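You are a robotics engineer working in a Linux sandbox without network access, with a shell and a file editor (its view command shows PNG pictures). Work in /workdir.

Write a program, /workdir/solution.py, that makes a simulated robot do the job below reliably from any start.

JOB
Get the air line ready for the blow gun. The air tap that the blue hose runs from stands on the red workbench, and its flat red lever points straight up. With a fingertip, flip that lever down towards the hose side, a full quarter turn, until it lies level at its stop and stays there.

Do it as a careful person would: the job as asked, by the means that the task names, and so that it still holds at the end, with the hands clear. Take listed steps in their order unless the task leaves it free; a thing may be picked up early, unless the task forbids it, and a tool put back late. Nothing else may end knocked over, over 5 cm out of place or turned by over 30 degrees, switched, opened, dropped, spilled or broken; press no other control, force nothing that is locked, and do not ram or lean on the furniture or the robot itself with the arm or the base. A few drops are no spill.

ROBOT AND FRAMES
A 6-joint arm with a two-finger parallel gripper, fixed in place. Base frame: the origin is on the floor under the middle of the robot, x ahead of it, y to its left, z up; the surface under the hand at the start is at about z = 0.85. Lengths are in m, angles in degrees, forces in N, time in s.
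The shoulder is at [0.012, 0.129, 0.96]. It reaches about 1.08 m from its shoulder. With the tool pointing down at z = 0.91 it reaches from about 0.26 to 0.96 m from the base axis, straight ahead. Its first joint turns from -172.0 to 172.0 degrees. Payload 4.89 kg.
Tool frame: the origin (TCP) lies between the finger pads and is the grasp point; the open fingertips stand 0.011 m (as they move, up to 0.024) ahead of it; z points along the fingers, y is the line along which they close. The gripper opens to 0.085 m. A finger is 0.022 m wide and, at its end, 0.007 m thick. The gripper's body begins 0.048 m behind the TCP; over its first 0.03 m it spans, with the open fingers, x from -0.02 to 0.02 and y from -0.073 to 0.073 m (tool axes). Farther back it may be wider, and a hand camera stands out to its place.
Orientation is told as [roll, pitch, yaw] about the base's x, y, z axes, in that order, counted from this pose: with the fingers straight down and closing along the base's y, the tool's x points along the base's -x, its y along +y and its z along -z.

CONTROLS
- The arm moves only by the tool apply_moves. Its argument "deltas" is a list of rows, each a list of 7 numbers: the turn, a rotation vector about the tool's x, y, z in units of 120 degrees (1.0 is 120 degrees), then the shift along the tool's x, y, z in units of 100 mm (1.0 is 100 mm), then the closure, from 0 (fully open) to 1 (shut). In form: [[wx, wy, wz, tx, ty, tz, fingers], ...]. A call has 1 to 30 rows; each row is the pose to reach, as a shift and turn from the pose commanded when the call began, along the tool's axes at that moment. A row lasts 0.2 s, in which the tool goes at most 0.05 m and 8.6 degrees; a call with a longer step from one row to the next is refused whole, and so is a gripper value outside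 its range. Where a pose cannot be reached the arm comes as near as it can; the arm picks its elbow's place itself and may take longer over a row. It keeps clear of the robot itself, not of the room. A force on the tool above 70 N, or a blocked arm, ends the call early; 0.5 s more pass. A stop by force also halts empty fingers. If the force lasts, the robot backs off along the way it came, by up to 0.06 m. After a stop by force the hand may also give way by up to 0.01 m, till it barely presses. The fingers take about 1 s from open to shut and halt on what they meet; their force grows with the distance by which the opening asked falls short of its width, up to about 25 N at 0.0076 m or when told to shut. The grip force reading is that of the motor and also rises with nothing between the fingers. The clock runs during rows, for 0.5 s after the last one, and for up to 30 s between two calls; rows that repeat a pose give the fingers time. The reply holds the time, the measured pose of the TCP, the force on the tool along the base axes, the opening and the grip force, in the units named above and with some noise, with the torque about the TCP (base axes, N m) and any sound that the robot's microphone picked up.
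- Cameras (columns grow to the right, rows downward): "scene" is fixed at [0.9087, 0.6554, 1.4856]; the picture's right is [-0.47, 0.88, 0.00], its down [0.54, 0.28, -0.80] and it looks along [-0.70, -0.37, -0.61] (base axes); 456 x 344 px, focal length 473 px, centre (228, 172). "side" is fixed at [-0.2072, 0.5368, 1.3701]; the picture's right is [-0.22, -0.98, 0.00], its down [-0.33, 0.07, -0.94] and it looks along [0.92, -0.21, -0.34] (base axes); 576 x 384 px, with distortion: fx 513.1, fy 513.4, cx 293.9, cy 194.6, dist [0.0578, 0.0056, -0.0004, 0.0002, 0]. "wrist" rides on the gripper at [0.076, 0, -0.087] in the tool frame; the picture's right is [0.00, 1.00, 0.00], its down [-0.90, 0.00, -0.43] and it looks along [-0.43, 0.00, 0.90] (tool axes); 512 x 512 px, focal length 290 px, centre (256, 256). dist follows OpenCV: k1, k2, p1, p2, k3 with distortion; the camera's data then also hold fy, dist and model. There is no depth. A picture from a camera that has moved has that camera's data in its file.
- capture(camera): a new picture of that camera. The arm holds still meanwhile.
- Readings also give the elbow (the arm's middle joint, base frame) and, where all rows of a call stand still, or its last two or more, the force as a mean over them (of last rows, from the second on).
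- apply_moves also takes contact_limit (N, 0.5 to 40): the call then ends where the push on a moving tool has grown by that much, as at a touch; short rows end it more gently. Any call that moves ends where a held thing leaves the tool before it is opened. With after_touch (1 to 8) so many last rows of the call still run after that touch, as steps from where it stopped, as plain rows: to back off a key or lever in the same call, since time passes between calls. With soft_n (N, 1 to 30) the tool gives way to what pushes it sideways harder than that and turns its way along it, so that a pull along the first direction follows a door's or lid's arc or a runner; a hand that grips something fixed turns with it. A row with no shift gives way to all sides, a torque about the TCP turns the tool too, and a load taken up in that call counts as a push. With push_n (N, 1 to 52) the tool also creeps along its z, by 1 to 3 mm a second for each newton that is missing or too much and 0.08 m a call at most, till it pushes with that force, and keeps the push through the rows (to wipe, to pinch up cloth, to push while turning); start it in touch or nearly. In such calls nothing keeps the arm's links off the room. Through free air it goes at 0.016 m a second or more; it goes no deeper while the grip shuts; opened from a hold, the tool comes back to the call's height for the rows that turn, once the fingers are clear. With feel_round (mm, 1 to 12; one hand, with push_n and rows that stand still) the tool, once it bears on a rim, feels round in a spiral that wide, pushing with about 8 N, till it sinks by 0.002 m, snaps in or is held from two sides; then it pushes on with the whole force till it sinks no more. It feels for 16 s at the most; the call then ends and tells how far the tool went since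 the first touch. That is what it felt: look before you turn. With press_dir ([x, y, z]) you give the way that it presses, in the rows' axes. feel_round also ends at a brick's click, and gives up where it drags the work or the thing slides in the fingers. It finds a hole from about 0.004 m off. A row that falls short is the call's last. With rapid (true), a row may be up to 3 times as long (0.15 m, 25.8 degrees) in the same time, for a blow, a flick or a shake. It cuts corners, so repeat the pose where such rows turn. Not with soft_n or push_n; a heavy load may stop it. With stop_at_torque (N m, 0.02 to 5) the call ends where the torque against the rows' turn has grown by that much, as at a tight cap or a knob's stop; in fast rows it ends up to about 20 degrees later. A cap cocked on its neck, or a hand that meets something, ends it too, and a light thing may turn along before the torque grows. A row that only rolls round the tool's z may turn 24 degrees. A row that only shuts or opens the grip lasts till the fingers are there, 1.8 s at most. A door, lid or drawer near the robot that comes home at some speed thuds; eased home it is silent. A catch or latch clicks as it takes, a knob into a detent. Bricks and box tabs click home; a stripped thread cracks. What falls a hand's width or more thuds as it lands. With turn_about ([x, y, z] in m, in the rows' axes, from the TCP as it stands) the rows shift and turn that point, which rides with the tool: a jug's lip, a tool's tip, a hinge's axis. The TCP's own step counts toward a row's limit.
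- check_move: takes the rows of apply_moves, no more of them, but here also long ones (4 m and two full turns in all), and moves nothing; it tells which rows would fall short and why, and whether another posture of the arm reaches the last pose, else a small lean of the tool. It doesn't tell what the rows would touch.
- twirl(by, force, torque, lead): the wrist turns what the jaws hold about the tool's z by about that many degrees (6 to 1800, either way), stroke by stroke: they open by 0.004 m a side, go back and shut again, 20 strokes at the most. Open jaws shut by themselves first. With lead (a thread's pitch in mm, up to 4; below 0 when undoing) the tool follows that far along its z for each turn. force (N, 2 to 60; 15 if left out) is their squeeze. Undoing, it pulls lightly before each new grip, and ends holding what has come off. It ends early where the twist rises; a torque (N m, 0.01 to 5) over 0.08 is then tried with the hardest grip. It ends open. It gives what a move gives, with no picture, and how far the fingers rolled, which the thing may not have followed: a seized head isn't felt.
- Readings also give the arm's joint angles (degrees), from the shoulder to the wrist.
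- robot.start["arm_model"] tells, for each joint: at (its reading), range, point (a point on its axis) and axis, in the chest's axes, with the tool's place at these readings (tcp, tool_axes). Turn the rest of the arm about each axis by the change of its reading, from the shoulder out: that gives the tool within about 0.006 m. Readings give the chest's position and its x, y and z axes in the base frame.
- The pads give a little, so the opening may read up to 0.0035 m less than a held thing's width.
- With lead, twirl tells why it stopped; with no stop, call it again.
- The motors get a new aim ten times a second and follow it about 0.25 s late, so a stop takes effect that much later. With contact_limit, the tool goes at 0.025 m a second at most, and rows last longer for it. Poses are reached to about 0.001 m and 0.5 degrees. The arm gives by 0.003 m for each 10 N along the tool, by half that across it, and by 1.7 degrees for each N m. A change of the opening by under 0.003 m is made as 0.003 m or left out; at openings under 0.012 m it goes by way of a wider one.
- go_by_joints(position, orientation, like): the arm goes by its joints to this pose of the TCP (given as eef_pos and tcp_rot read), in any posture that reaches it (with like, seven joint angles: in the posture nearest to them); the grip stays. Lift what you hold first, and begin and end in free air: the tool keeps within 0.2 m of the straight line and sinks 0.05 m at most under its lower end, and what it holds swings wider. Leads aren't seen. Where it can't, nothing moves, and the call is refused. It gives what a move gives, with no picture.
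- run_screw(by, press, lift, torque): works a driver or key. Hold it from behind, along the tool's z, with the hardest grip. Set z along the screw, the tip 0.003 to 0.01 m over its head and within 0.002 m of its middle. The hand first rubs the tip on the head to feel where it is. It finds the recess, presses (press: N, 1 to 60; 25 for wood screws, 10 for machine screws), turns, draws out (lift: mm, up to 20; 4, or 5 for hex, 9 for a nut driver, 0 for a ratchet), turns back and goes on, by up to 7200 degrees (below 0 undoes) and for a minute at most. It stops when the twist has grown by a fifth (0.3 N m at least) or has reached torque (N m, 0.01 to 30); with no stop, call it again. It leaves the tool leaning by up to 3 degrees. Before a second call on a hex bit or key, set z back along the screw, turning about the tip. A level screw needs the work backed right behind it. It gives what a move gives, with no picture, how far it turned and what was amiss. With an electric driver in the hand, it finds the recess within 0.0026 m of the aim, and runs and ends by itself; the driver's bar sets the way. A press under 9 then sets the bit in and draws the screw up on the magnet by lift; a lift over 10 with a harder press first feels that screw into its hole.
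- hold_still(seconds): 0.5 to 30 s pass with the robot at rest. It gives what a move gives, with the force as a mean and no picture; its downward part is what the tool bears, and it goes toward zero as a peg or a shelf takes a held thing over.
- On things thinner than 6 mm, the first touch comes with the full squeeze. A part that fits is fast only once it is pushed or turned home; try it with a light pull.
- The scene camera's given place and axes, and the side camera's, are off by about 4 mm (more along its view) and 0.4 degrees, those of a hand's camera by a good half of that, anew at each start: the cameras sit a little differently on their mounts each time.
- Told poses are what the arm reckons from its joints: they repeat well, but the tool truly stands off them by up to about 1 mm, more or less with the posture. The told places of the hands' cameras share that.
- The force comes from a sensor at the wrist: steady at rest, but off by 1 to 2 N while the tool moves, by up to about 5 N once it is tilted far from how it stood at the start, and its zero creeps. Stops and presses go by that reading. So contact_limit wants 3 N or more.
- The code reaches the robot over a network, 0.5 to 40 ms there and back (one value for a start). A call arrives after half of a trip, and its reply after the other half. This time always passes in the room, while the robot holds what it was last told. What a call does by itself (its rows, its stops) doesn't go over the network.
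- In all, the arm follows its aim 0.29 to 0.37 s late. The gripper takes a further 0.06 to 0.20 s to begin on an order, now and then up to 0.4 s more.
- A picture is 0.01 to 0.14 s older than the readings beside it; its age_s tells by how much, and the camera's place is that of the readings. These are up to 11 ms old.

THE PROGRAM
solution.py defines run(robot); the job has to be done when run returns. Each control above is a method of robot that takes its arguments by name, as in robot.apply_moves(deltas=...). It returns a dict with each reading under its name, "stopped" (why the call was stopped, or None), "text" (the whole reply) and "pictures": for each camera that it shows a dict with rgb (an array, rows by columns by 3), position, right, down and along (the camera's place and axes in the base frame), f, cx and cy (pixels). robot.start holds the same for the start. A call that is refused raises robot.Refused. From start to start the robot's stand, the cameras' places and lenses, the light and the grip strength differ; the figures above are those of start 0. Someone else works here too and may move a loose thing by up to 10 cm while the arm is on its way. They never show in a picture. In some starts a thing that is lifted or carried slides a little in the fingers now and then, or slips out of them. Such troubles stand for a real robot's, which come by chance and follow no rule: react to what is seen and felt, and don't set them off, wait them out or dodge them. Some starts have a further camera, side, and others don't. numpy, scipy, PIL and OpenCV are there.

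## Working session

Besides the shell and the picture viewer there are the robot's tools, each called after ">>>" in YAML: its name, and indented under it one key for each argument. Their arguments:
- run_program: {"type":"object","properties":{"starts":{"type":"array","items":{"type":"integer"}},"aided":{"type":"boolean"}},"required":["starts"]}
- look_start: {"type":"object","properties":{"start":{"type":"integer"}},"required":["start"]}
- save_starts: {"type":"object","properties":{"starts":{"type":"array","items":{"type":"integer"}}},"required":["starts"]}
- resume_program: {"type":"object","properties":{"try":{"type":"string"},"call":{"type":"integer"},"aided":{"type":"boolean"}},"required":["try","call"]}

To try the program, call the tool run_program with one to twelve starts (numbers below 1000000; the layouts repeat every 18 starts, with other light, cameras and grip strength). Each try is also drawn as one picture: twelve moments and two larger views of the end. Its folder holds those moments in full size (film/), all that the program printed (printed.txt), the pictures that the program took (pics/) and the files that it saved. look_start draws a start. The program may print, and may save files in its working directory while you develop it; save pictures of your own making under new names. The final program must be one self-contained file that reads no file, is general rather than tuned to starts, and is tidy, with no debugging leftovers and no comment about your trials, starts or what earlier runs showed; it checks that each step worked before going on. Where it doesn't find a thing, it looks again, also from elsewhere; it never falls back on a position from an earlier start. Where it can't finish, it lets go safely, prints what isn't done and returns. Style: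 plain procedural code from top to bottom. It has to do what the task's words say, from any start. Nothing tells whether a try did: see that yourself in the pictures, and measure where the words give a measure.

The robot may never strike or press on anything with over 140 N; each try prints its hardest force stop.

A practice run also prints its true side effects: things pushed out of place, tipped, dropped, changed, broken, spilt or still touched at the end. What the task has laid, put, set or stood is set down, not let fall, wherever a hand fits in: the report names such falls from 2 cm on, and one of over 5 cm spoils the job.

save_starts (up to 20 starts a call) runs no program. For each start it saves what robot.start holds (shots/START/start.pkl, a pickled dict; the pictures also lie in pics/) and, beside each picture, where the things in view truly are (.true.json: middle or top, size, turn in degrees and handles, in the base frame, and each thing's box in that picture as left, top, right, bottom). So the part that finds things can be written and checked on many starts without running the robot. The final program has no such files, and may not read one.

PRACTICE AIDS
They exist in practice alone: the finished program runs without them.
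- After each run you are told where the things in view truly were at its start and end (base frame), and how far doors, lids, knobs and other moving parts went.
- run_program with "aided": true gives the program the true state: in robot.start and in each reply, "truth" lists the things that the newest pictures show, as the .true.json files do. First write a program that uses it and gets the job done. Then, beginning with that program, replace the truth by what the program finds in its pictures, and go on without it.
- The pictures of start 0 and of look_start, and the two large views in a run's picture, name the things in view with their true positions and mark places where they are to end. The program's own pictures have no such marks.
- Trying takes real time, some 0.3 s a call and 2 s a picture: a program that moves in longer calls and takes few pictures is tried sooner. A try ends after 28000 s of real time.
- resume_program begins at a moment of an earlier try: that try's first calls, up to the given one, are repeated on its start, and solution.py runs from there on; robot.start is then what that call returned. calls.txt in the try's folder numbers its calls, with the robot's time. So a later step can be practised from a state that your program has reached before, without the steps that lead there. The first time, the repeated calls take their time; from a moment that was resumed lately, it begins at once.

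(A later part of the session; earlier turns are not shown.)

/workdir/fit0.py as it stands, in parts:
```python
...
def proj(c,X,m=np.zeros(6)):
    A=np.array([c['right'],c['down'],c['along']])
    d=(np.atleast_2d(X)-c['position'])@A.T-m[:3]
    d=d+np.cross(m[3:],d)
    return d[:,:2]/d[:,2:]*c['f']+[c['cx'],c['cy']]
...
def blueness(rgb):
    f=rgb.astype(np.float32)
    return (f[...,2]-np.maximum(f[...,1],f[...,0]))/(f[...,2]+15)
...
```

View /workdir/pics/z.png

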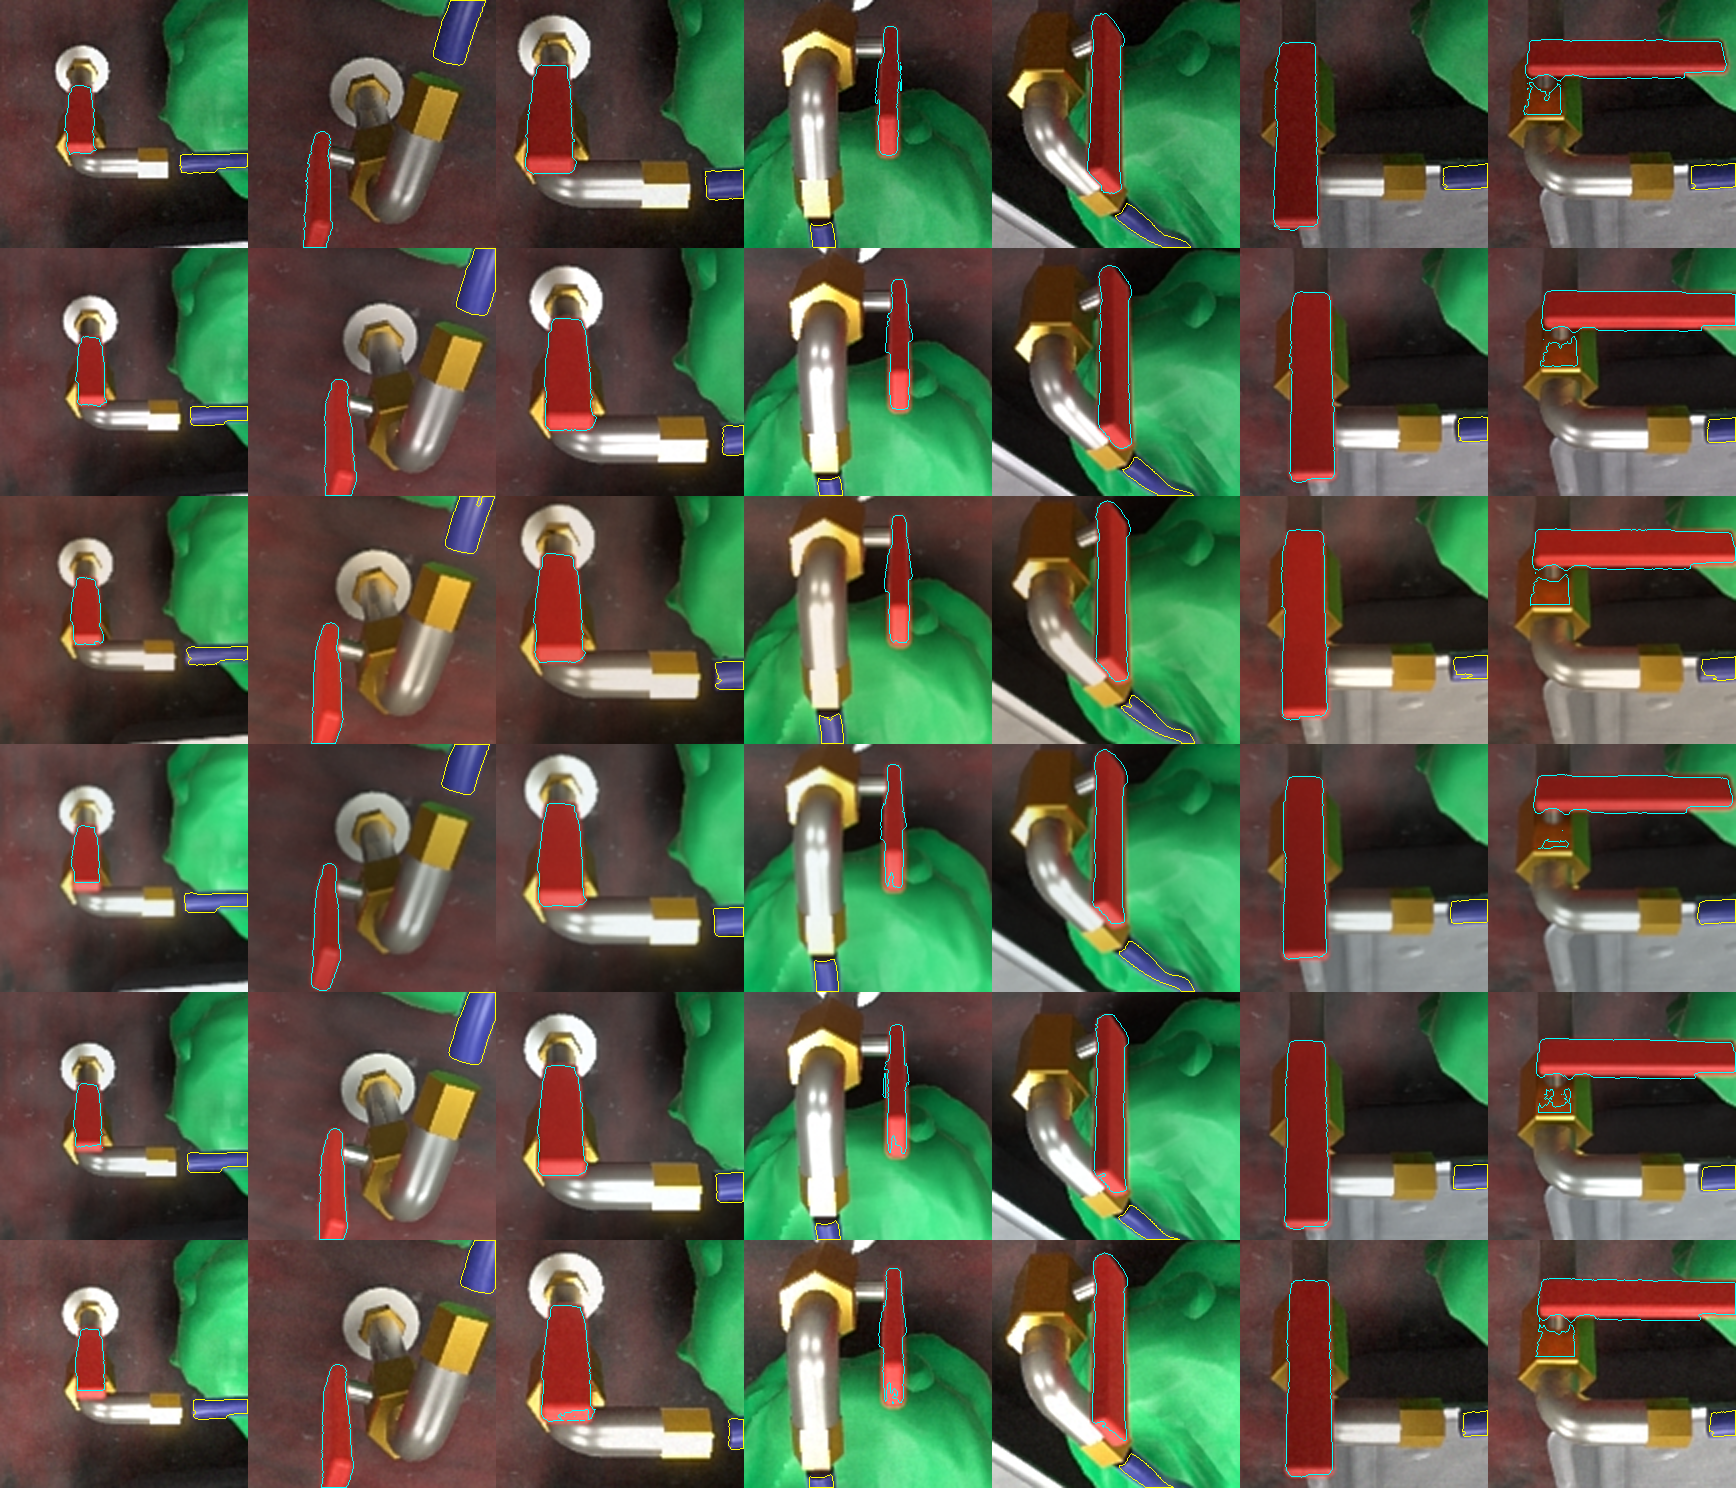

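```bash
cd /workdir; cat > fit1.py <<'E'
from fit0 import *
def redm(rgb):
    r,g,b=np.moveaxis(rgb.astype(np.float32),2,0)
    return (r-np.maximum(g,b)-0.7*np.maximum(g-b,0))/(np.minimum(r,190)+15)
def blobs(m):
    n,l,st,_=cv2.connectedComponentsWithStats(m.astype(np.uint8))
    return [np.argwhere(l==i)[:,::-1]+0.5 for i in range(1,n) if st[i,4]>=12]
D=np.array([[np.cos(a),np.sin(a)] for a in np.radians(np.arange(0,360,15))])
def feats(c,piv,mid=(0,0,0.03)):
    m=cv2.morphologyEx((redm(c['rgb'])>0.53).astype(np.uint8),cv2.MORPH_OPEN,np.ones((2,2),np.uint8),anchor=(0,0)) if 0 else redm(c['rgb'])>0.53
    u=proj(c,piv+mid)[0]
    b=min(blobs(m),key=lambda b:np.linalg.norm(b.mean(0)-u))
    px=np.vstack([x for x in blobs(blueness(c['rgb'])>0.25)])
    e=proj(c,piv+[0.025,0.04,0.037])[0]
    near=px[np.argmin(np.linalg.norm(px-e,axis=1))]
    k=c['f']/np.linalg.norm(piv+[0.025,0.04,0.037]-c['position'])
    tip=px[np.linalg.norm(px-near,axis=1)<0.010*k].mean(0)
    return (b@D.T).max(0),tip
def model(p,dims,ang=0):
    up,lo,w,t,hx,hy,hz=dims
    box=np.array([[x,y,z] for x in(-t/2,t/2) for y in(-w/2,w/2) for z in(-lo,up)])
    box=Rot.from_euler('x',-ang).apply(box)
    return Rot.from_euler('z',p[3]).apply(np.vstack([box,[hx,hy,hz]]))+p[:3]
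def res(c,f,X,m):
    u=proj(c,X,m)
    return np.r_[((u[:8]@D.T).max(0)-f[0])*0.5,u[8]-f[1]]
SIG=np.r_[[0.0025]*3,[0.005]*3]
Fs=[[feats(c,piv,(0,0,0.03) if i<6 else (0,0.03,0)) for i,c in enumerate(P)] for piv,P in runs]
def allres(x):
    out=[]
    for j,(piv,P) in enumerate(runs):
        m=x[7+9*j:13+9*j]; e=x[13+9*j:16+9*j]
        for i in range(7):
            out.append(res(P[i],Fs[j][i],model(np.r_[piv+e,0],x[:7],np.pi/2*(i==6)),m))
        out.append(m/SIG); out.append(e/0.0005)
    return np.concatenate(out)
s=least_squares(allres,np.r_[0.066,0.006,0.014,0.005,0.025,0.05,0.037,np.zeros(9*len(runs))],loss='soft_l1',x_scale=0.001)
dims=s.x[:7];print(np.round(dims*1000,1),np.sqrt(np.mean(s.fun**2)))
print(np.round(s.x[7:].reshape(-1,9)*1000,1))
for sub in [(0,1,2,3,4,5),(1,2,3,5),(1,3,5),(2,3,5),(3,5),(2,3),(0,3,5),(3,4,5)]:
    E=[]
    for j,(piv,P) in enumerate(runs):
        f=lambda x:np.concatenate([res(P[i],Fs[j][i],model(x[:4],dims,x[4]),x[5:]) for i in sub]+[x[5:]/SIG])
        s=least_squares(f,np.r_[piv+[0.01,-0.01,0.005],0.2,0,np.zeros(6)],loss='soft_l1',x_scale=np.r_[[.001]*3,.02,.02,SIG])
        A=np.arange(0,110,0.25)
        a=A[np.argmin([np.abs(res(P[6],Fs[j][6],model(s.x[:4],dims,np.radians(a)),s.x[5:])[:-2]).mean() for a in A])]
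        E.append(np.r_[(s.x[:3]-piv)*1000,np.degrees(s.x[3:5]),a-90,np.sqrt(np.mean(s.fun**2))])
    E=np.array(E);print(sub,'mean',E.mean(0).round(1),'max',np.abs(E).max(0).round(1))
E
python fit1.py
```

```text
[62.8  5.6 11.4  4.  23.6 56.7 36.4] 0.5835063967879224
[[ 2.2 -2.2 -0.7 -1.5  0.3 -3.4  0.  -1.4  0.1]
 [-1.9 -3.6  1.3  1.1  1.3 -2.7  1.8 -0.4 -0.2]
 [-0.6 -0.2  1.4 -1.6  1.  -3.8  0.  -1.9  0.1]
 [-0.1  1.2 -2.8 -1.9 -2.2 -0.4  0.8 -0.2 -0.2]
 [-0.7 -3.9 -0.5 -3.8  1.1  0.4  1.2 -1.  -0. ]
 [-0.8 -2.2  8.3 -0.6  0.1 -1.6  1.9  0.2  0.2]
 [-1.1  0.5  2.8 -3.2 -0.1 -0.5 -0.9  1.  -0.1]
 [ 0.8 -0.4  3.1  1.1 -1.3 -1.   0.5 -1.6  0.1]]
(0, 1, 2, 3, 4, 5) mean [ 0.7 -0.7  0.2 -0.1 -0.   0.4  0.5] max [1.9 1.9 0.9 0.6 0.2 1.2 0.6]
(1, 2, 3, 5) mean [ 0.7 -0.5  0.4 -0.3 -0.2  0.9  0.5] max [2.  1.7 0.9 0.8 0.3 1.5 0.6]
(1, 3, 5) mean [ 0.7 -0.5  0.4 -0.3 -0.4  0.6  0.5] max [2.  1.7 0.9 0.6 0.5 1.5 0.6]
(2, 3, 5) mean [ 0.9 -0.5  0.6 -0.1 -0.   0.7  0.5] max [2.2 1.6 1.3 0.7 0.2 1.5 0.6]
(3, 5) mean [ 0.3  0.2  2.9 -0.  -0.5  0.8  0.4] max [1.8 2.5 8.2 0.4 0.7 1.5 0.5]
(2, 3) mean [ 0.9 -0.6  1.1 -0.3  0.1  1.3  0.5] max [2.2 1.6 7.2 1.  0.4 4.2 0.5]
(0, 3, 5) mean [ 0.7 -0.2  1.5 -0.  -0.2  0.7  0.5] max [1.8 1.5 2.2 0.5 0.4 1.5 0.6]
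(3, 4, 5) mean [ 0.3 -0.   2.3  0.5 -0.4  0.7  0.5] max [1.3 1.6 4.7 0.9 0.6 1.5 0.6]
```

```bash
cd /workdir; cat > solution.py <<'E'
"""Flip the air tap's red lever a quarter turn down towards the hose, with a fingertip.

The tap is a dict. "pivot" is the middle of the lever's blade on its axis, "yaw" turns the tap's
frame about the vertical (x along the axis towards the tap's body, y towards the hose), "angle" is
the lever's turn from upright, and "mount" is the error of the hand camera found along with them.
Lengths are in m, angles in degrees, forces in N.
"""
import cv2
import numpy as np
from scipy.optimize import least_squares
from scipy.spatial.transform import Rotation

UP = np.array([0.0, 0.0, 1.0])

# The robot.
TOOL_DOWN = np.diag([-1.0, 1.0, -1.0])
CAMERA_PLACE = np.array([0.076, 0.0, -0.087])
CAMERA_ALONG = np.array([-0.431, 0.0, 0.902])
CAMERA_ERROR = np.array([0.0025] * 3 + [0.005] * 3)  # shift (m) and turn (rad)
FINGERTIP = np.array([0.0, 0.009, 0.024])  # outer edge of the pushing finger, with the hand shut
OPEN, SHUT = 0.0, 1.0
REACH = 1.0

# The shape of the tap, in its own frame.
LEVER_WIDTH = 0.0114
LEVER_CORNERS = np.array([[x, y, z] for x in (-0.002, 0.002)
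                          for y in (-LEVER_WIDTH / 2, LEVER_WIDTH / 2) for z in (-0.0056, 0.0628)])
LEVER_MIDDLE = 0.029
HOSE_NUT = np.array([0.0236, 0.040, 0.0364])
HOSE_START = np.array([0.0236, 0.0567, 0.0364])
LEVEL = 90.0

# Looking. The height of the lever over the bench only aims the first look; it is measured then.
ROUGH_HEIGHT = 0.85 + 0.13
SEARCH_TURNS = (0, -35, -70, -35, 0, 35, 70)
VIEW_SETS = (((90, 0), (0, 0), (0, 30)), ((70, 15), (25, 0), (-20, 25)))  # heading, lean
VIEW_DISTANCE = 0.20
OUTLINE_DIRECTIONS = np.array([[np.cos(a), np.sin(a)] for a in np.radians(np.arange(0, 360, 15))])
MAX_MISFIT = 1.5  # pixels
LEVEL_TOLERANCE = 3.5

# Pushing.
PUSH_RADIUS = 0.053
PIPE_MARGIN = 0.003  # the finger keeps this far off the lever's middle, away from the pipe
STAND_OFF = 0.015
STOP_RISE = 7.0
MAX_FORCE = 58.0
ATTEMPTS = 3


class Failure(Exception):
    """The job can't be finished."""


# ---------------------------------------------------------------- geometry

def turned(order, *angles):
    """The rotation matrix for these turns about the base's axes."""
    return Rotation.from_euler(order, np.squeeze(angles), degrees=True).as_matrix()


def bearing(vector):
    return np.degrees(np.arctan2(vector[1], vector[0]))


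def tap_point(tap, local):
    return tap["pivot"] + local @ turned("z", tap["yaw"]).T


def lever_axes(tap, angle):
    """The lever's axis, the way its tip moves and the way it points, at this angle."""
    return turned("xz", -angle, tap["yaw"]).T


def camera_axes(picture):
    return np.array([picture["right"], picture["down"], picture["along"]])


def project(picture, points, mount):
    """Where points of the room fall on the camera's plane at depth 1."""
    seen = (points - picture["position"]) @ camera_axes(picture).T - mount[:3]
    seen = seen + np.cross(mount[3:], seen)
    return seen[:, :2] / seen[:, 2:]


def rays(picture, spots):
    ways = np.column_stack([spots, np.ones(len(spots))]) @ camera_axes(picture)
    return ways / np.linalg.norm(ways, axis=1, keepdims=True)


def gaps(picture, spots, point):
    """By how much the rays through these spots pass a point of the room."""
    return np.linalg.norm(np.cross(rays(picture, spots), point - picture["position"]), axis=1)


def at_height(picture, spot, height):
    """Where the ray through a spot comes down to this height, or None."""
    way = rays(picture, spot[None])[0]
    if way[2] > -0.1:
        return None
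    return picture["position"] + way * (height - picture["position"][2]) / way[2]


# ---------------------------------------------------------------- seeing

def patches(picture, mask):
    """The mask's connected patches, each as spots on the camera's plane at depth 1."""
    count, labels, stats, _ = cv2.connectedComponentsWithStats(mask.astype(np.uint8))
    lens = np.array([[picture["f"], 0, picture["cx"]],
                     [0, picture.get("fy", picture["f"]), picture["cy"]],
                     [0, 0, 1.0]])
    distortion = np.array(picture.get("dist", np.zeros(5)), float)
    found = []
    for label in range(1, count):
        if stats[label, cv2.CC_STAT_AREA] >= 12:
            pixels = np.argwhere(labels == label)[:, ::-1] + 0.5
            found.append(cv2.undistortPoints(pixels.reshape(-1, 1, 2), lens, distortion)[:, 0])
    return found


def colours(picture):
    """The patches of pure red, all spots of brass and all spots of blue."""
    r, g, b = np.moveaxis(picture["rgb"].astype(np.float32), 2, 0)
    red = r - np.maximum(g, b) - 0.7 * np.maximum(g - b, 0) > 0.53 * (np.minimum(r, 190) + 15)
    brass = (r > g) & (g - b > 0.33 * (r + 15))
    blue = b - np.maximum(r, g) > 0.25 * (b + 15)
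    nothing = [np.zeros((0, 2))]
    return (patches(picture, red),
            np.vstack(patches(picture, brass) + nothing),
            np.vstack(patches(picture, blue) + nothing))


def sightings(picture):
    """Lever-sized red things beside brass, within reach: (place, the hose's start or None)."""
    reds, brass, blue = colours(picture)
    found = []
    for patch in reds:
        place = at_height(picture, patch.mean(axis=0), ROUGH_HEIGHT)
        if place is None or not 0.3 < np.hypot(*place[:2]) < REACH:
            continue
        if not 0.005 < gaps(picture, patch, place).max() < 0.05:
            continue
        if np.sum(gaps(picture, brass, place) < 0.055) < 12:
            continue
        hose = None
        to_blue = gaps(picture, blue, place)
        if np.any(to_blue < 0.09):
            hose = at_height(picture, blue[to_blue.argmin()], ROUGH_HEIGHT)
        found.append((place, hose))
    return found


def likely_places(pictures):
    """Where the lever may be, first where most pictures agree and show the hose too."""
    votes = [(place, 1 if hose is None else 2)
             for picture in pictures for place, hose in sightings(picture)]
    places = []
    while votes:
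        groups = [[i for i, (other, _) in enumerate(votes) if np.linalg.norm(other - place) < 0.07]
                  for place, _ in votes]
        best = max(groups, key=lambda group: sum(votes[i][1] for i in group))
        places.append(np.mean([votes[i][0] for i in best], axis=0))
        votes = [vote for i, vote in enumerate(votes) if i not in best]
    return places


def outline(spots):
    """How far the spots reach in each direction of the picture."""
    return (spots @ OUTLINE_DIRECTIONS.T).max(axis=0)


def tap_view(picture, tap):
    """The lever's outline and the hose's start (None if hidden) near the tap, or None."""
    reds, _, blue = colours(picture)
    near = [patch for patch in reds if gaps(picture, patch, tap["pivot"]).min() < 0.025
            and gaps(picture, patch, tap["pivot"]).max() < 0.11]
    if not near:
        return None
    view = {"picture": picture, "outline": outline(max(near, key=len)), "hose": None}
    nut = tap_point(tap, HOSE_NUT)
    to_blue = gaps(picture, blue, nut)
    if np.any(to_blue < 0.035):
        span = 0.010 / np.linalg.norm(nut - picture["position"])
        end = np.linalg.norm(blue - blue[to_blue.argmin()], axis=1) < span
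        view["hose"] = blue[end].mean(axis=0)
    return view


def lever_misfit(view, tap):
    """How far the modelled lever's outline lies off the seen one, in pixels."""
    corners = tap["pivot"] + LEVER_CORNERS @ lever_axes(tap, tap["angle"])
    modelled = outline(project(view["picture"], corners, tap["mount"]))
    return (modelled - view["outline"]) * view["picture"]["f"]


def hose_misfit(view, tap):
    """How far the modelled start of the hose lies off the seen one, in pixels."""
    modelled = project(view["picture"], tap_point(tap, HOSE_START)[None], tap["mount"])[0]
    return (modelled - view["hose"]) * view["picture"]["f"]


def fit_tap(views, guess, angle_spread):
    """The tap near the guess that explains the views best, or None if none does."""
    spread = np.concatenate([[0.02] * 3, [20, angle_spread], CAMERA_ERROR])

    def changed(change):
        change = change * spread
        return {"pivot": guess["pivot"] + change[:3], "yaw": guess["yaw"] + change[3],
                "angle": guess["angle"] + change[4], "mount": change[5:]}

    def misfits(change):
        tap = changed(change)
        return np.concatenate([0.5 * lever_misfit(view, tap) for view in views]
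                              + [hose_misfit(view, tap) for view in views if view["hose"] is not None]
                              + [change])

    tap = changed(least_squares(misfits, np.zeros(len(spread)), loss="soft_l1").x)
    misfit = np.mean([np.abs(lever_misfit(view, tap)) for view in views])
    return tap if misfit < MAX_MISFIT else None


def tap_from_overview(picture, place):
    """A first estimate of the tap nearest to this place, from one hand camera picture, or None."""
    found = [(lever, hose) for lever, hose in sightings(picture) if hose is not None]
    for lever, hose in sorted(found, key=lambda pair: np.linalg.norm(pair[0] - place)):
        guess = {"pivot": lever - LEVER_MIDDLE * UP, "angle": 0.0,
                 "yaw": bearing(hose - lever) - bearing(HOSE_START)}
        view = tap_view(picture, guess)
        tap = view and fit_tap([view], guess, angle_spread=1)
        if tap:
            return tap
    return None


def angle_in_view(view, tap):
    """The lever's angle that explains the view best, or None if none does."""
    angles = np.arange(-15, 110, 0.25)
    misfits = [np.abs(lever_misfit(view, dict(tap, angle=angle))).mean() for angle in angles]
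    return angles[np.argmin(misfits)] if min(misfits) < 2 * MAX_MISFIT else None


# ---------------------------------------------------------------- moving

def pose_of(reading):
    return np.array(reading["eef_pos"], float), turned("xyz", *reading["tcp_rot"]) @ TOOL_DOWN


def present_pose(robot):
    return pose_of(robot.hold_still(seconds=0.5))


def move(robot, start, goal, grip, step=0.04, **options):
    """Go straight from the pose last commanded to the goal, and settle there."""
    shift = start[1].T @ (goal[0] - start[0])
    turn = Rotation.from_matrix(start[1].T @ goal[1]).as_rotvec(degrees=True)
    count = int(max(np.linalg.norm(shift) / step, np.linalg.norm(turn) / 7.5)) + 1
    count = min(count, 28)
    rows = [[*(turn * k / count / 120), *(shift * k / count / 0.1), grip]
            for k in [*range(1, count + 1), count, count]]
    return robot.apply_moves(deltas=np.array(rows).tolist(), **options)


def arrived(reading, goal):
    return not reading["stopped"] and np.linalg.norm(pose_of(reading)[0] - goal[0]) < 0.004


def lift(robot, height, grip):
    place, axes = present_pose(robot)
    return move(robot, (place, axes), (place + height * UP, axes), grip, step=0.02)


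def capture(robot, camera):
    return robot.capture(camera=camera)["pictures"][camera]


def look_at(robot, point, heading, lean, distance):
    """A hand camera picture of a point, from this heading, with the tool leaning back."""
    axes = turned("yz", -lean, heading) @ TOOL_DOWN
    place = point - axes @ (CAMERA_PLACE + distance * CAMERA_ALONG)
    reading = move(robot, present_pose(robot), (place, axes), OPEN)
    if reading["stopped"]:
        raise Failure(f"the arm was stopped on its way to look ({reading['stopped']})")
    return capture(robot, "wrist")


def look_at_tap(robot, tap, heading, lean):
    point = tap["pivot"] + LEVER_MIDDLE * UP
    return tap_view(look_at(robot, point, tap["yaw"] + heading, lean, VIEW_DISTANCE), tap)


def finger_pose(tap, angle, lead):
    """The pose that puts the fingertip on the lever's edge at this angle, plus a lead into it.

    The hand rolls with the lever so that only the leading finger's tip bears on it.
    """
    axis, onward, outward = lever_axes(tap, angle)
    tip = (tap["pivot"] + PUSH_RADIUS * outward + (lead - LEVER_WIDTH / 2) * onward
           - PIPE_MARGIN * axis)
    axes = turned("xz", np.interp(angle, (0, LEVEL), (15, -5)), tap["yaw"]) @ TOOL_DOWN
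    return tip - axes @ FINGERTIP, axes


def fingertip(pose):
    return pose[0] + pose[1] @ FINGERTIP


def finger_angle(tap, pose):
    """The angle of a lever that touches the fingertip."""
    _, across, up = lever_axes(tap, 0) @ (fingertip(pose) - tap["pivot"])
    return np.degrees(np.arctan2(across, up) + np.arcsin(LEVER_WIDTH / 2 / np.hypot(across, up)))


# ---------------------------------------------------------------- the steps

def measure_tap(robot, tap):
    """Measure the tap from close by, from other sides too if need be. None if it doesn't fit."""
    for view_set in VIEW_SETS:
        views = [look_at_tap(robot, tap, heading, lean) for heading, lean in view_set]
        if all(views) and sum(view["hose"] is not None for view in views) >= 2:
            measured = fit_tap(views, tap, angle_spread=20)
            if measured:
                return measured
    return None


def confirm_tap(robot, pictures):
    """Go and inspect the likeliest places in these pictures. The measured tap, or None."""
    for place in likely_places(pictures)[:3]:
        for turn in (0, -40):
            overview = look_at(robot, place, bearing(place) + turn, 10, 0.30)
            tap = tap_from_overview(overview, place)
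            tap = tap and measure_tap(robot, tap)
            if tap:
                return tap
    return None


def find_tap(robot):
    """Find the tap in the first pictures, or else by sweeping the hand camera over the bench."""
    tap = confirm_tap(robot, robot.start["pictures"].values())
    if tap:
        return tap
    fixed_cameras = [name for name in robot.start["pictures"] if name != "wrist"]
    for turn in SEARCH_TURNS:
        heading = bearing(robot.start["eef_pos"]) + turn
        point = turned("z", heading) @ np.array([0.68, 0.0, ROUGH_HEIGHT])
        pictures = [look_at(robot, point, heading, 10, 0.38)]
        tap = confirm_tap(robot, pictures + [capture(robot, name) for name in fixed_cameras])
        if tap:
            return tap
    raise Failure("the air tap was not found")


def place_finger(robot, tap):
    """Shut the hand and lower its tip just behind the lever. The reading there, or None."""
    behind = finger_pose(tap, tap["angle"], -STAND_OFF)
    above = (tap["pivot"] + (behind[0] - tap["pivot"]) * [1, 1, 0] + 0.13 * UP, behind[1])
    if not arrived(move(robot, present_pose(robot), above, OPEN), above):
        raise Failure("the arm doesn't get above the lever")
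    if move(robot, above, above, SHUT)["gripper_width"] > 0.004:
        if robot.hold_still(seconds=1.5)["gripper_width"] > 0.004:
            raise Failure("the fingers don't shut")
    reading = move(robot, above, behind, SHUT, step=0.01, contact_limit=6)
    return reading if arrived(reading, behind) else None


def push_lever(robot, tap, reading, least_force):
    """Lead the lever along its arc till the fingertip stalls near level, then ease off it.

    The arm gives under the load, so each step goes on from where the fingertip truly is and keeps
    the lead that the load needs. A stall counts only above least_force.
    Returns whether the stop was felt, and the last force.
    """
    unloaded = np.array(reading["ft_force"], float)
    commanded = pose_of(reading)
    last_angle, moving_force, at_stop = finger_angle(tap, commanded), 0.0, False
    for _ in range(50):
        pose = pose_of(reading)
        angle = finger_angle(tap, pose)
        onward = lever_axes(tap, angle)[1]
        force = (unloaded - reading["ft_force"]) @ onward
        if angle > last_angle + 1:
            last_angle, moving_force = angle, force
        at_stop = angle > LEVEL - 8 and force > max(moving_force + STOP_RISE, least_force)
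        if at_stop or force > MAX_FORCE or angle > LEVEL + 10 or reading["stopped"]:
            break
        step = 6 if angle < LEVEL - 13 and force < 40 else 3
        goal = finger_pose(tap, angle + step, (fingertip(commanded) - fingertip(pose)) @ onward)
        reading = move(robot, commanded, goal, SHUT, step=0.003)
        commanded = pose_of(reading) if reading["stopped"] else goal
    move(robot, commanded, finger_pose(tap, angle, -STAND_OFF / 2), SHUT, step=0.008)
    return at_stop, force


def seen_angle(robot, tap):
    """The lever's angle as the hand camera sees it from its free side."""
    for heading, lean in ((0, 30), (20, 20), (-20, 20)):
        view = look_at_tap(robot, tap, heading, lean)
        angle = view and angle_in_view(view, tap)
        if angle is not None:
            return angle
    raise Failure("the lever can't be seen to check it")


def flip_lever(robot):
    """Find the tap and push its lever down till it is felt at its stop and seen to stay level."""
    tap = find_tap(robot)
    least_force = 0.0
    for attempt in range(ATTEMPTS):
        if attempt:
            tap = measure_tap(robot, tap)
            if not tap:
                raise Failure("the tap can't be measured again")
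        reading = place_finger(robot, tap)
        at_stop, force = push_lever(robot, tap, reading, least_force) if reading else (False, 0.0)
        lift(robot, 0.13 - (present_pose(robot)[0] - tap["pivot"])[2], SHUT)
        tap["angle"] = seen_angle(robot, tap)
        if at_stop and abs(tap["angle"] - LEVEL) < LEVEL_TOLERANCE:
            return tap["angle"]
        if at_stop:
            least_force = force + STOP_RISE
    raise Failure(f"the lever is at {tap['angle']:.0f} degrees and not found to be at its stop")


def run(robot):
    try:
        angle = flip_lever(robot)
        print(f"Done: the lever lies level at its stop (seen at {angle:.1f} degrees).")
    except (Failure, robot.Refused) as reason:
        print(f"Not done: the air tap's lever is not known to be down, as {reason}.")
    lift(robot, 0.06, OPEN)
E
cat > chk.py <<'E'
import pickle,json,glob,time,numpy as np,solution as S
bad=0
for d in sorted(glob.glob('shots/*'),key=lambda s:int(s[6:])):
    st=pickle.load(open(d+'/start.pkl','rb'))
    v=[x for x in json.load(open(d+'/pics/000_scene.true.json'))['things'] if x['name']=='air valve']
    if not v: v=[x for x in json.load(open(d+'/pics/000_side.true.json'))['things'] if x['name']=='air valve']
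    c=np.array(v[0]['centre']);t=time.time()
    f=lambda ps:[int(1000*np.linalg.norm((p-c)[:2])) for p in S.likely_places(ps)]
    P=st['pictures']
    print(d[6:],f(P.values()),{k:f([p]) for k,p in P.items()})
for f in sorted(glob.glob('runs/005_*/explore.pkl')):
    piv,P=pickle.load(open(f,'rb'))
    t=time.time()
    tap=S.tap_from_overview(P[0],piv)
    m=S.fit_tap([S.tap_view(P[i],tap) for i in (2,3,5)],tap,20)
    v=S.tap_view(P[6],m)
    print(((tap['pivot']-piv)*1e3).round(1),round(tap['yaw'],1),((m['pivot']-piv)*1e3).round(1),round(m['yaw'],1),round(m['angle'],1),np.mean([np.abs(S.lever_misfit(S.tap_view(P[i],tap),m)) for i in (2,3,5)]).round(2),S.angle_in_view(v,m),np.abs(S.lever_misfit(v,dict(m,angle=90))).mean().round(2),round(time.time()-t,1))
E
python chk.py
```

```text
0 [3] {'scene': [6], 'wrist': [2], 'side': [3]}
1 [3] {'scene': [6], 'wrist': [6], 'side': [5]}
2 [13] {'scene': [10], 'wrist': [], 'side': [27]}
3 [0, 212] {'scene': [3], 'wrist': [7], 'side': [3, 212]}
4 [8] {'scene': [10], 'wrist': [3], 'side': [16]}
5 [2] {'scene': [7], 'wrist': [2], 'side': [4]}
6 [6] {'scene': [5], 'wrist': [1], 'side': [13]}
7 [10] {'scene': [12], 'wrist': [], 'side': [12]}
8 [3, 211] {'scene': [3], 'wrist': [], 'side': [7, 211]}
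9 [4] {'scene': [9], 'wrist': [3], 'side': [10]}
10 [5] {'scene': [6], 'wrist': [], 'side': [4]}
11 [4, 166] {'scene': [3], 'wrist': [], 'side': [166, 11]}
12 [1] {'scene': [4], 'wrist': [4], 'side': [2]}
13 [8] {'scene': [8], 'wrist': [19], 'side': [6]}
14 [2] {'scene': [6], 'wrist': [], 'side': [11]}
15 [3, 221] {'scene': [6], 'wrist': [3], 'side': [11, 221]}
16 [10] {'scene': [4], 'wrist': [], 'side': [18]}
17 [2, 202] {'scene': [1], 'wrist': [], 'side': [4, 202]}
18 [17] {'scene': [5], 'wrist': [38], 'side': [9]}
19 [8] {'scene': [3], 'wrist': [], 'side': [13]}
20 [1] {'scene': [7], 'wrist': [3], 'side': [2]}
21 [3] {'scene': [5], 'wrist': [], 'side': [2]}
22 [1] {'scene': [5], 'wrist': [], 'side': [8]}
23 [6] {'scene': [10], 'wrist': [], 'side': [3]}
24 [12, 207] {'scene': [27], 'wrist': [2], 'side': [207, 11]}
25 [13] {'scene': [7], 'wrist': [], 'side': [22]}
26 [2] {'scene': [3], 'wrist': [2], 'side': [4]}
27 [5] {'scene': [9], 'wrist': [], 'side': [2]}
28 [1, 206] {'scene': [4], 'wrist': [], 'side': [2, 206]}
29 [12] {'scene': [9], 'wrist': [], 'side': [16]}
30 [8] {'scene': [7], 'wrist': [], 'side': [18]}
31 [6] {'scene': [4], 'wrist': [25], 'side': [3]}
32 [30] {'scene': [5], 'wrist': [], 'side': [64]}
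33 [17] {'scene': [3], 'wrist': [28], 'side': [24]}
34 [4] {'scene': [9], 'wrist': [], 'side': [4]}
35 [4] {'scene': [7], 'wrist': [], 'side': [11]}
36 [9] {'scene': [10], 'wrist': [21], 'side': [3]}
37 [4] {'scene': [2], 'wrist': [4], 'side': [6]}
[ 3.8 -3.  -2.5] -0.0 [ 0.3 -1.4  1. ] 0.3 0.1 0.5 90.75 0.55 0.2
[ 5.9  2.6 -1.4] -0.5 [ 1.8 -0.2  0.7] -0.6 0.2 0.58 91.25 0.78 0.2
[ 1.5 -0.6 -3.1] 0.1 [ 0.2 -1.7  0.9] 0.3 -0.1 0.54 90.75 0.64 0.2
[  4.6  -0.5 -12.8] -0.8 [ 1.3 -0.4 -1. ] -0.3 0.1 0.59 91.25 0.83 0.2
[ 8.5  0.5 -4.6] -0.7 [ 1.7 -0.9  0.6] -0.6 -0.2 0.52 90.5 0.68 0.2
[3.1 1.7 2.9] -0.3 [2.2 0.3 0.9] -0.3 -0.0 0.52 91.0 0.74 0.2
[ 0.9  2.9 -3.3] -0.6 [-0.9  1.3  0.5] -0.6 -0.1 0.66 91.25 0.67 0.2
[-0.2 -2.8  2.2] 1.0 [ 0.7 -1.5  1.3] -0.0 0.0 0.58 89.75 0.59 0.2
```

```bash
cd /workdir; wc -l solution.py; python -c "import solution"; cp solution.py v1.py
```

```text
431 solution.py
```

>>> run_program:
  starts: [101,202,303,404,505,606]

```text
start 101: the program ran to its end; ended at 68 s after 49 calls; force stops 0; side effects: none; picture: runs/006_start101/film.png
truly, at the start (base frame, m): air valve middle [0.551, 0.562, 0.976], turned to 0.0 degrees (shut 0.0, open 90.0)
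truly, at the end (base frame, m): air valve middle [0.551, 0.588, 0.95], turned to 90.0 degrees (shut 0.0, open 90.0); green plastic bag middle [0.562, 0.778, 0.903], turned -178.0 degrees; orange rag middle [0.594, 0.824, 0.956], its own corners [[0.615, 0.901, 0.932], [0.59, 0.903, 0.962], [0.561, 0.773, 0.954], [0.6, 0.74, 0.96]], 95% lying open; magneto cover middle [0.339, 0.715, 0.87], turned -175.0 degrees; white rag middle [0.169, 0.69, 0.85], its own corners [[0.213, 0.751, 0.851], [0.132, 0.727, 0.85], [0.135, 0.648, 0.85], [0.191, 0.629, 0.85]], 100% lying open
truly, parts that move: air valve turns from 0 (shut) to 90 (open) degrees: 0 at the start, 0 to 90 on the way, 90 at the end
Done: the lever lies level at its stop (seen at 91.5 degrees).

start 202: the program ran to its end; ended at 69 s after 48 calls; force stops 0; side effects: none; picture: runs/006_start202/film.png
truly, at the start (base frame, m): air valve middle [0.551, 0.612, 0.976], turned to 0.0 degrees (shut 0.0, open 90.0); degreaser spray trigger middle [-0.073, 0.67, 1.075], turned to -0.0 degrees (shut 0.0, open 20.0); degreaser spray middle [-0.11, 0.67, 0.985], turned 180.0 degrees; chrome collar middle [0.03, 0.66, 0.86], turned 180.0 degrees; measuring jug middle [-0.26, 0.68, 0.922], turned 20.0 degrees; long flange bolt middle [-0.032, 0.756, 0.856], turned -115.0 degrees
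truly, at the end (base frame, m): air valve middle [0.551, 0.638, 0.95], turned to 90.0 degrees (shut 0.0, open 90.0); green plastic bag middle [0.562, 0.828, 0.903], turned -178.0 degrees; orange rag middle [0.594, 0.874, 0.956], its own corners [[0.615, 0.951, 0.932], [0.591, 0.953, 0.962], [0.561, 0.823, 0.954], [0.6, 0.79, 0.96]], 95% lying open; magneto cover middle [0.339, 0.765, 0.87], turned -175.0 degrees; pale green tub middle [0.426, 0.895, 0.893], turned 180.0 degrees; white rag middle [0.169, 0.74, 0.85], its own corners [[0.213, 0.8, 0.851], [0.132, 0.777, 0.85], [0.136, 0.697, 0.85], [0.191, 0.679, 0.85]], 100% lying open
truly, parts that move: air valve turns from 0 (shut) to 90 (open) degrees: 0 at the start, 0 to 90 on the way, 90 at the end; degreaser spray trigger turns from 0 (shut) to 20 (open) degrees: -0 at the start, -0 to -0 on the way, -0 at the end
Done: the lever lies level at its stop (seen at 91.2 degrees).

start 303: the program ran to its end; ended at 70 s after 49 calls; force stops 0; side effects: none; picture: runs/006_start303/film.png
truly, at the start (base frame, m): air valve middle [0.551, 0.562, 0.976], turned to 0.0 degrees (shut 0.0, open 90.0); degreaser spray trigger middle [-0.073, 0.62, 1.075], turned to -0.0 degrees (shut 0.0, open 20.0); degreaser spray middle [-0.11, 0.62, 0.985], turned 180.0 degrees; chrome collar middle [0.03, 0.61, 0.86], turned 180.0 degrees; long flange bolt middle [-0.032, 0.706, 0.856], turned -115.0 degrees; white rag middle [0.169, 0.69, 0.85], its own corners [[0.213, 0.75, 0.851], [0.132, 0.727, 0.85], [0.136, 0.647, 0.85], [0.191, 0.629, 0.85]], 100% lying open; medium flange bolt middle [-0.024, 0.751, 0.856], turned -80.0 degrees; valve cover middle [0.144, 0.785, 0.865], turned -170.0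 degrees; measuring jug middle [-0.26, 0.63, 0.922], turned 20.0 degrees
truly, at the end (base frame, m): air valve middle [0.551, 0.588, 0.95], turned to 90.0 degrees (shut 0.0, open 90.0); green plastic bag middle [0.562, 0.778, 0.903], turned -178.0 degrees; orange rag middle [0.594, 0.824, 0.956], its own corners [[0.615, 0.901, 0.932], [0.591, 0.903, 0.962], [0.561, 0.773, 0.954], [0.6, 0.74, 0.96]], 95% lying open; magneto cover middle [0.339, 0.715, 0.87], turned -175.0 degrees; white rag middle [0.169, 0.69, 0.85], its own corners [[0.213, 0.75, 0.851], [0.132, 0.727, 0.85], [0.136, 0.647, 0.85], [0.191, 0.629, 0.85]], 100% lying open
truly, parts that move: air valve turns from 0 (shut) to 90 (open) degrees: 0 at the start, 0 to 90 on the way, 90 at the end; degreaser spray trigger turns from 0 (shut) to 20 (open) degrees: -0 at the start, -0 to -0 on the way, -0 at the end
Done: the lever lies level at its stop (seen at 90.8 degrees).

start 404: the program ran to its end; ended at 69 s after 49 calls; force stops 0; side effects: none; picture: runs/006_start404/film.png
truly, at the start (base frame, m): air valve middle [0.551, 0.562, 0.976], turned to 0.0 degrees (shut 0.0, open 90.0); degreaser spray trigger middle [-0.073, 0.62, 1.075], turned to -0.0 degrees (shut 0.0, open 20.0); chrome collar middle [0.03, 0.61, 0.86], turned 180.0 degrees; degreaser spray middle [-0.11, 0.62, 0.985], turned 180.0 degrees; white rag middle [0.169, 0.69, 0.85], its own corners [[0.213, 0.75, 0.851], [0.132, 0.727, 0.85], [0.136, 0.647, 0.85], [0.191, 0.629, 0.85]], 100% lying open; valve cover middle [0.144, 0.785, 0.865], turned -170.0 degrees; long flange bolt middle [-0.032, 0.706, 0.856], turned -115.0 degrees
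truly, at the end (base frame, m): air valve middle [0.551, 0.588, 0.95], turned to 90.0 degrees (shut 0.0, open 90.0); green plastic bag middle [0.562, 0.778, 0.903], turned -178.0 degrees; orange rag middle [0.594, 0.824, 0.956], its own corners [[0.615, 0.901, 0.932], [0.591, 0.903, 0.962], [0.561, 0.773, 0.954], [0.6, 0.74, 0.96]], 95% lying open; magneto cover middle [0.339, 0.715, 0.87], turned -175.0 degrees; pale green tub middle [0.426, 0.845, 0.893], turned 180.0 degrees; white rag middle [0.169, 0.69, 0.85], its own corners [[0.213, 0.75, 0.851], [0.132, 0.727, 0.85], [0.136, 0.647, 0.85], [0.191, 0.629, 0.85]], 100% lying open
truly, parts that move: air valve turns from 0 (shut) to 90 (open) degrees: 0 at the start, 0 to 90 on the way, 90 at the end; degreaser spray trigger turns from 0 (shut) to 20 (open) degrees: -0 at the start, -0 to -0 on the way, -0 at the end
Done: the lever lies level at its stop (seen at 91.5 degrees).

start 505: the program ran to its end; ended at 69 s after 49 calls; force stops 0; side effects: none; picture: runs/006_start505/film.png
truly, at the start (base frame, m): air valve middle [0.551, 0.612, 0.976], turned to 0.0 degrees (shut 0.0, open 90.0)
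truly, at the end (base frame, m): air valve middle [0.551, 0.638, 0.95], turned to 90.0 degrees (shut 0.0, open 90.0); green plastic bag middle [0.562, 0.828, 0.903], turned -178.0 degrees; orange rag middle [0.594, 0.874, 0.956], its own corners [[0.615, 0.951, 0.932], [0.591, 0.953, 0.962], [0.561, 0.823, 0.954], [0.6, 0.79, 0.96]], 95% lying open; magneto cover middle [0.339, 0.765, 0.87], turned -175.0 degrees; pale green tub middle [0.426, 0.895, 0.893], turned 180.0 degrees; white rag middle [0.169, 0.74, 0.85], its own corners [[0.213, 0.8, 0.851], [0.132, 0.777, 0.85], [0.136, 0.697, 0.85], [0.191, 0.679, 0.85]], 100% lying open
truly, parts that move: air valve turns from 0 (shut) to 90 (open) degrees: 0 at the start, 0 to 90 on the way, 90 at the end
Done: the lever lies level at its stop (seen at 89.2 degrees).

start 606: the program ran to its end; ended at 71 s after 49 calls; force stops 0; side effects: none; picture: runs/006_start606/film.png
truly, at the start (base frame, m): air valve middle [0.551, 0.562, 0.976], turned to 0.0 degrees (shut 0.0, open 90.0)
truly, at the end (base frame, m): air valve middle [0.551, 0.588, 0.95], turned to 90.0 degrees (shut 0.0, open 90.0); green plastic bag middle [0.562, 0.778, 0.903], turned -178.0 degrees; orange rag middle [0.594, 0.824, 0.956], its own corners [[0.615, 0.901, 0.932], [0.59, 0.903, 0.962], [0.561, 0.773, 0.954], [0.6, 0.74, 0.96]], 95% lying open; magneto cover middle [0.339, 0.715, 0.87], turned -175.0 degrees; pale green tub middle [0.426, 0.845, 0.893], turned 180.0 degrees; white rag middle [0.169, 0.69, 0.85], its own corners [[0.213, 0.751, 0.851], [0.132, 0.727, 0.85], [0.135, 0.648, 0.85], [0.191, 0.629, 0.85]], 100% lying open
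truly, parts that move: air valve turns from 0 (shut) to 90 (open) degrees: 0 at the start, 0 to 90 on the way, 90 at the end
Done: the lever lies level at its stop (seen at 91.8 degrees).
```

View /workdir/runs/006_start202/film.png

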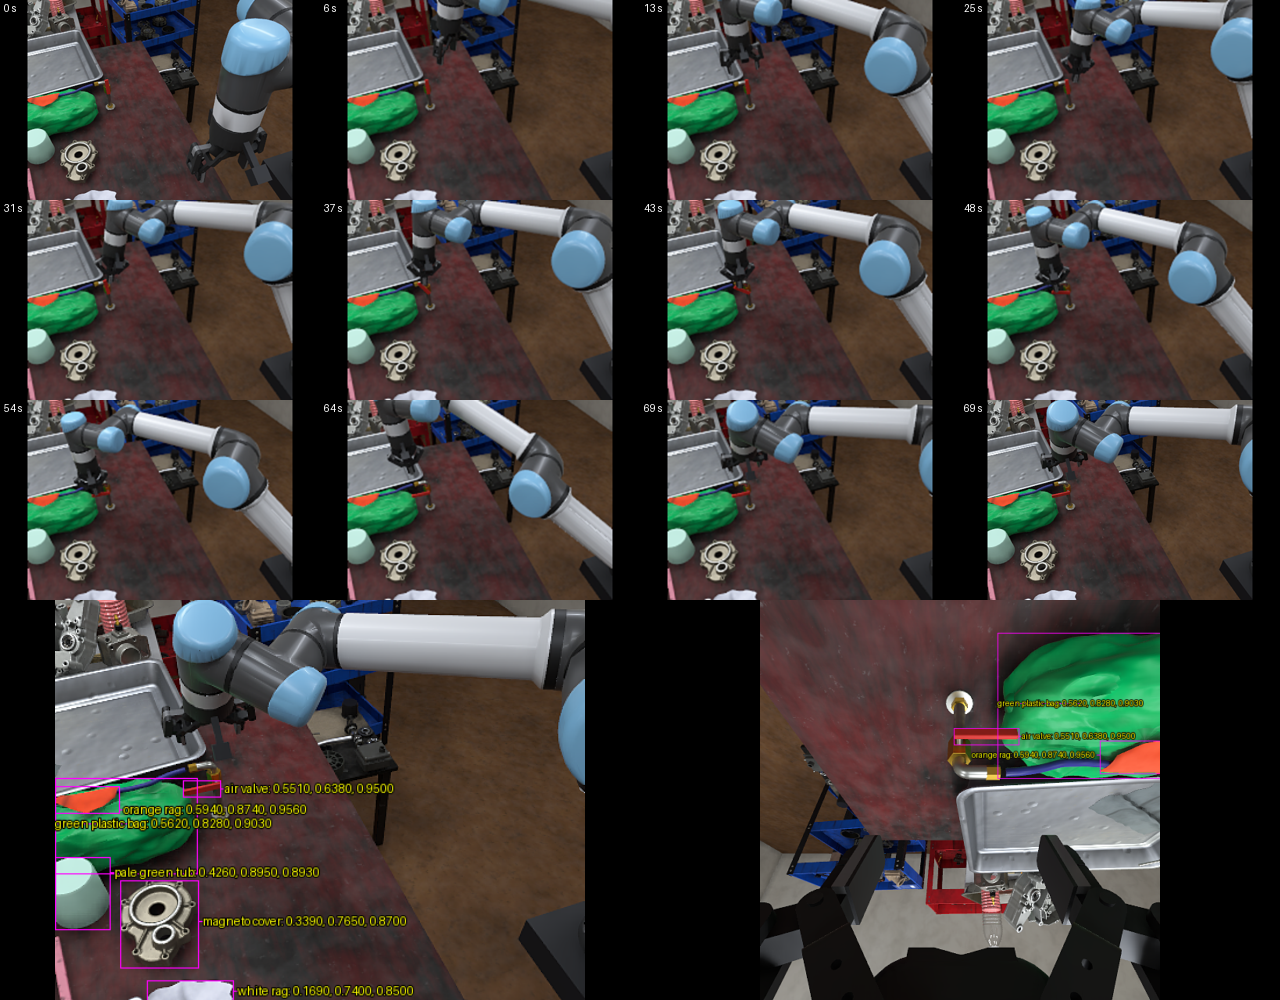

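```bash
cd /workdir; cmp solution.py v1.py && echo same; tr '\n' ';' < runs/006_start202/calls.txt
```

```text
same
1 1.1 s hold_still;2 4.9 s apply_moves;3 5.0 s capture;4 6.0 s hold_still;5 8.3 s apply_moves;6 8.3 s capture;7 9.3 s hold_still;8 12.8 s apply_moves;9 12.8 s capture;10 13.9 s hold_still;11 15.9 s apply_moves;12 15.9 s capture;13 17.0 s hold_still;14 19.1 s apply_moves;15 21.5 s apply_moves;16 24.8 s apply_moves;17 26.4 s apply_moves;18 27.8 s apply_moves;19 29.3 s apply_moves;20 30.7 s apply_moves;21 32.3 s apply_moves;22 34.0 s apply_moves;23 35.4 s apply_moves;24 36.8 s apply_moves;25 38.2 s apply_moves;26 39.7 s apply_moves;27 41.1 s apply_moves;28 42.5 s apply_moves;29 44.0 s apply_moves;30 45.4 s apply_moves;31 46.9 s apply_moves;32 48.3 s apply_moves;33 49.7 s apply_moves;34 51.1 s apply_moves;35 52.4 s apply_moves;36 53.6 s apply_moves;37 54.9 s apply_moves;38 56.1 s apply_moves;39 57.3 s apply_moves;40 59.0 s apply_moves;41 60.0 s hold_still;42 61.0 s hold_still;43 63.0 s apply_moves;44 64.1 s hold_still;45 66.2 s apply_moves;46 66.2 s capture;47 67.3 s hold_still;48 69.1 s apply_moves;
```

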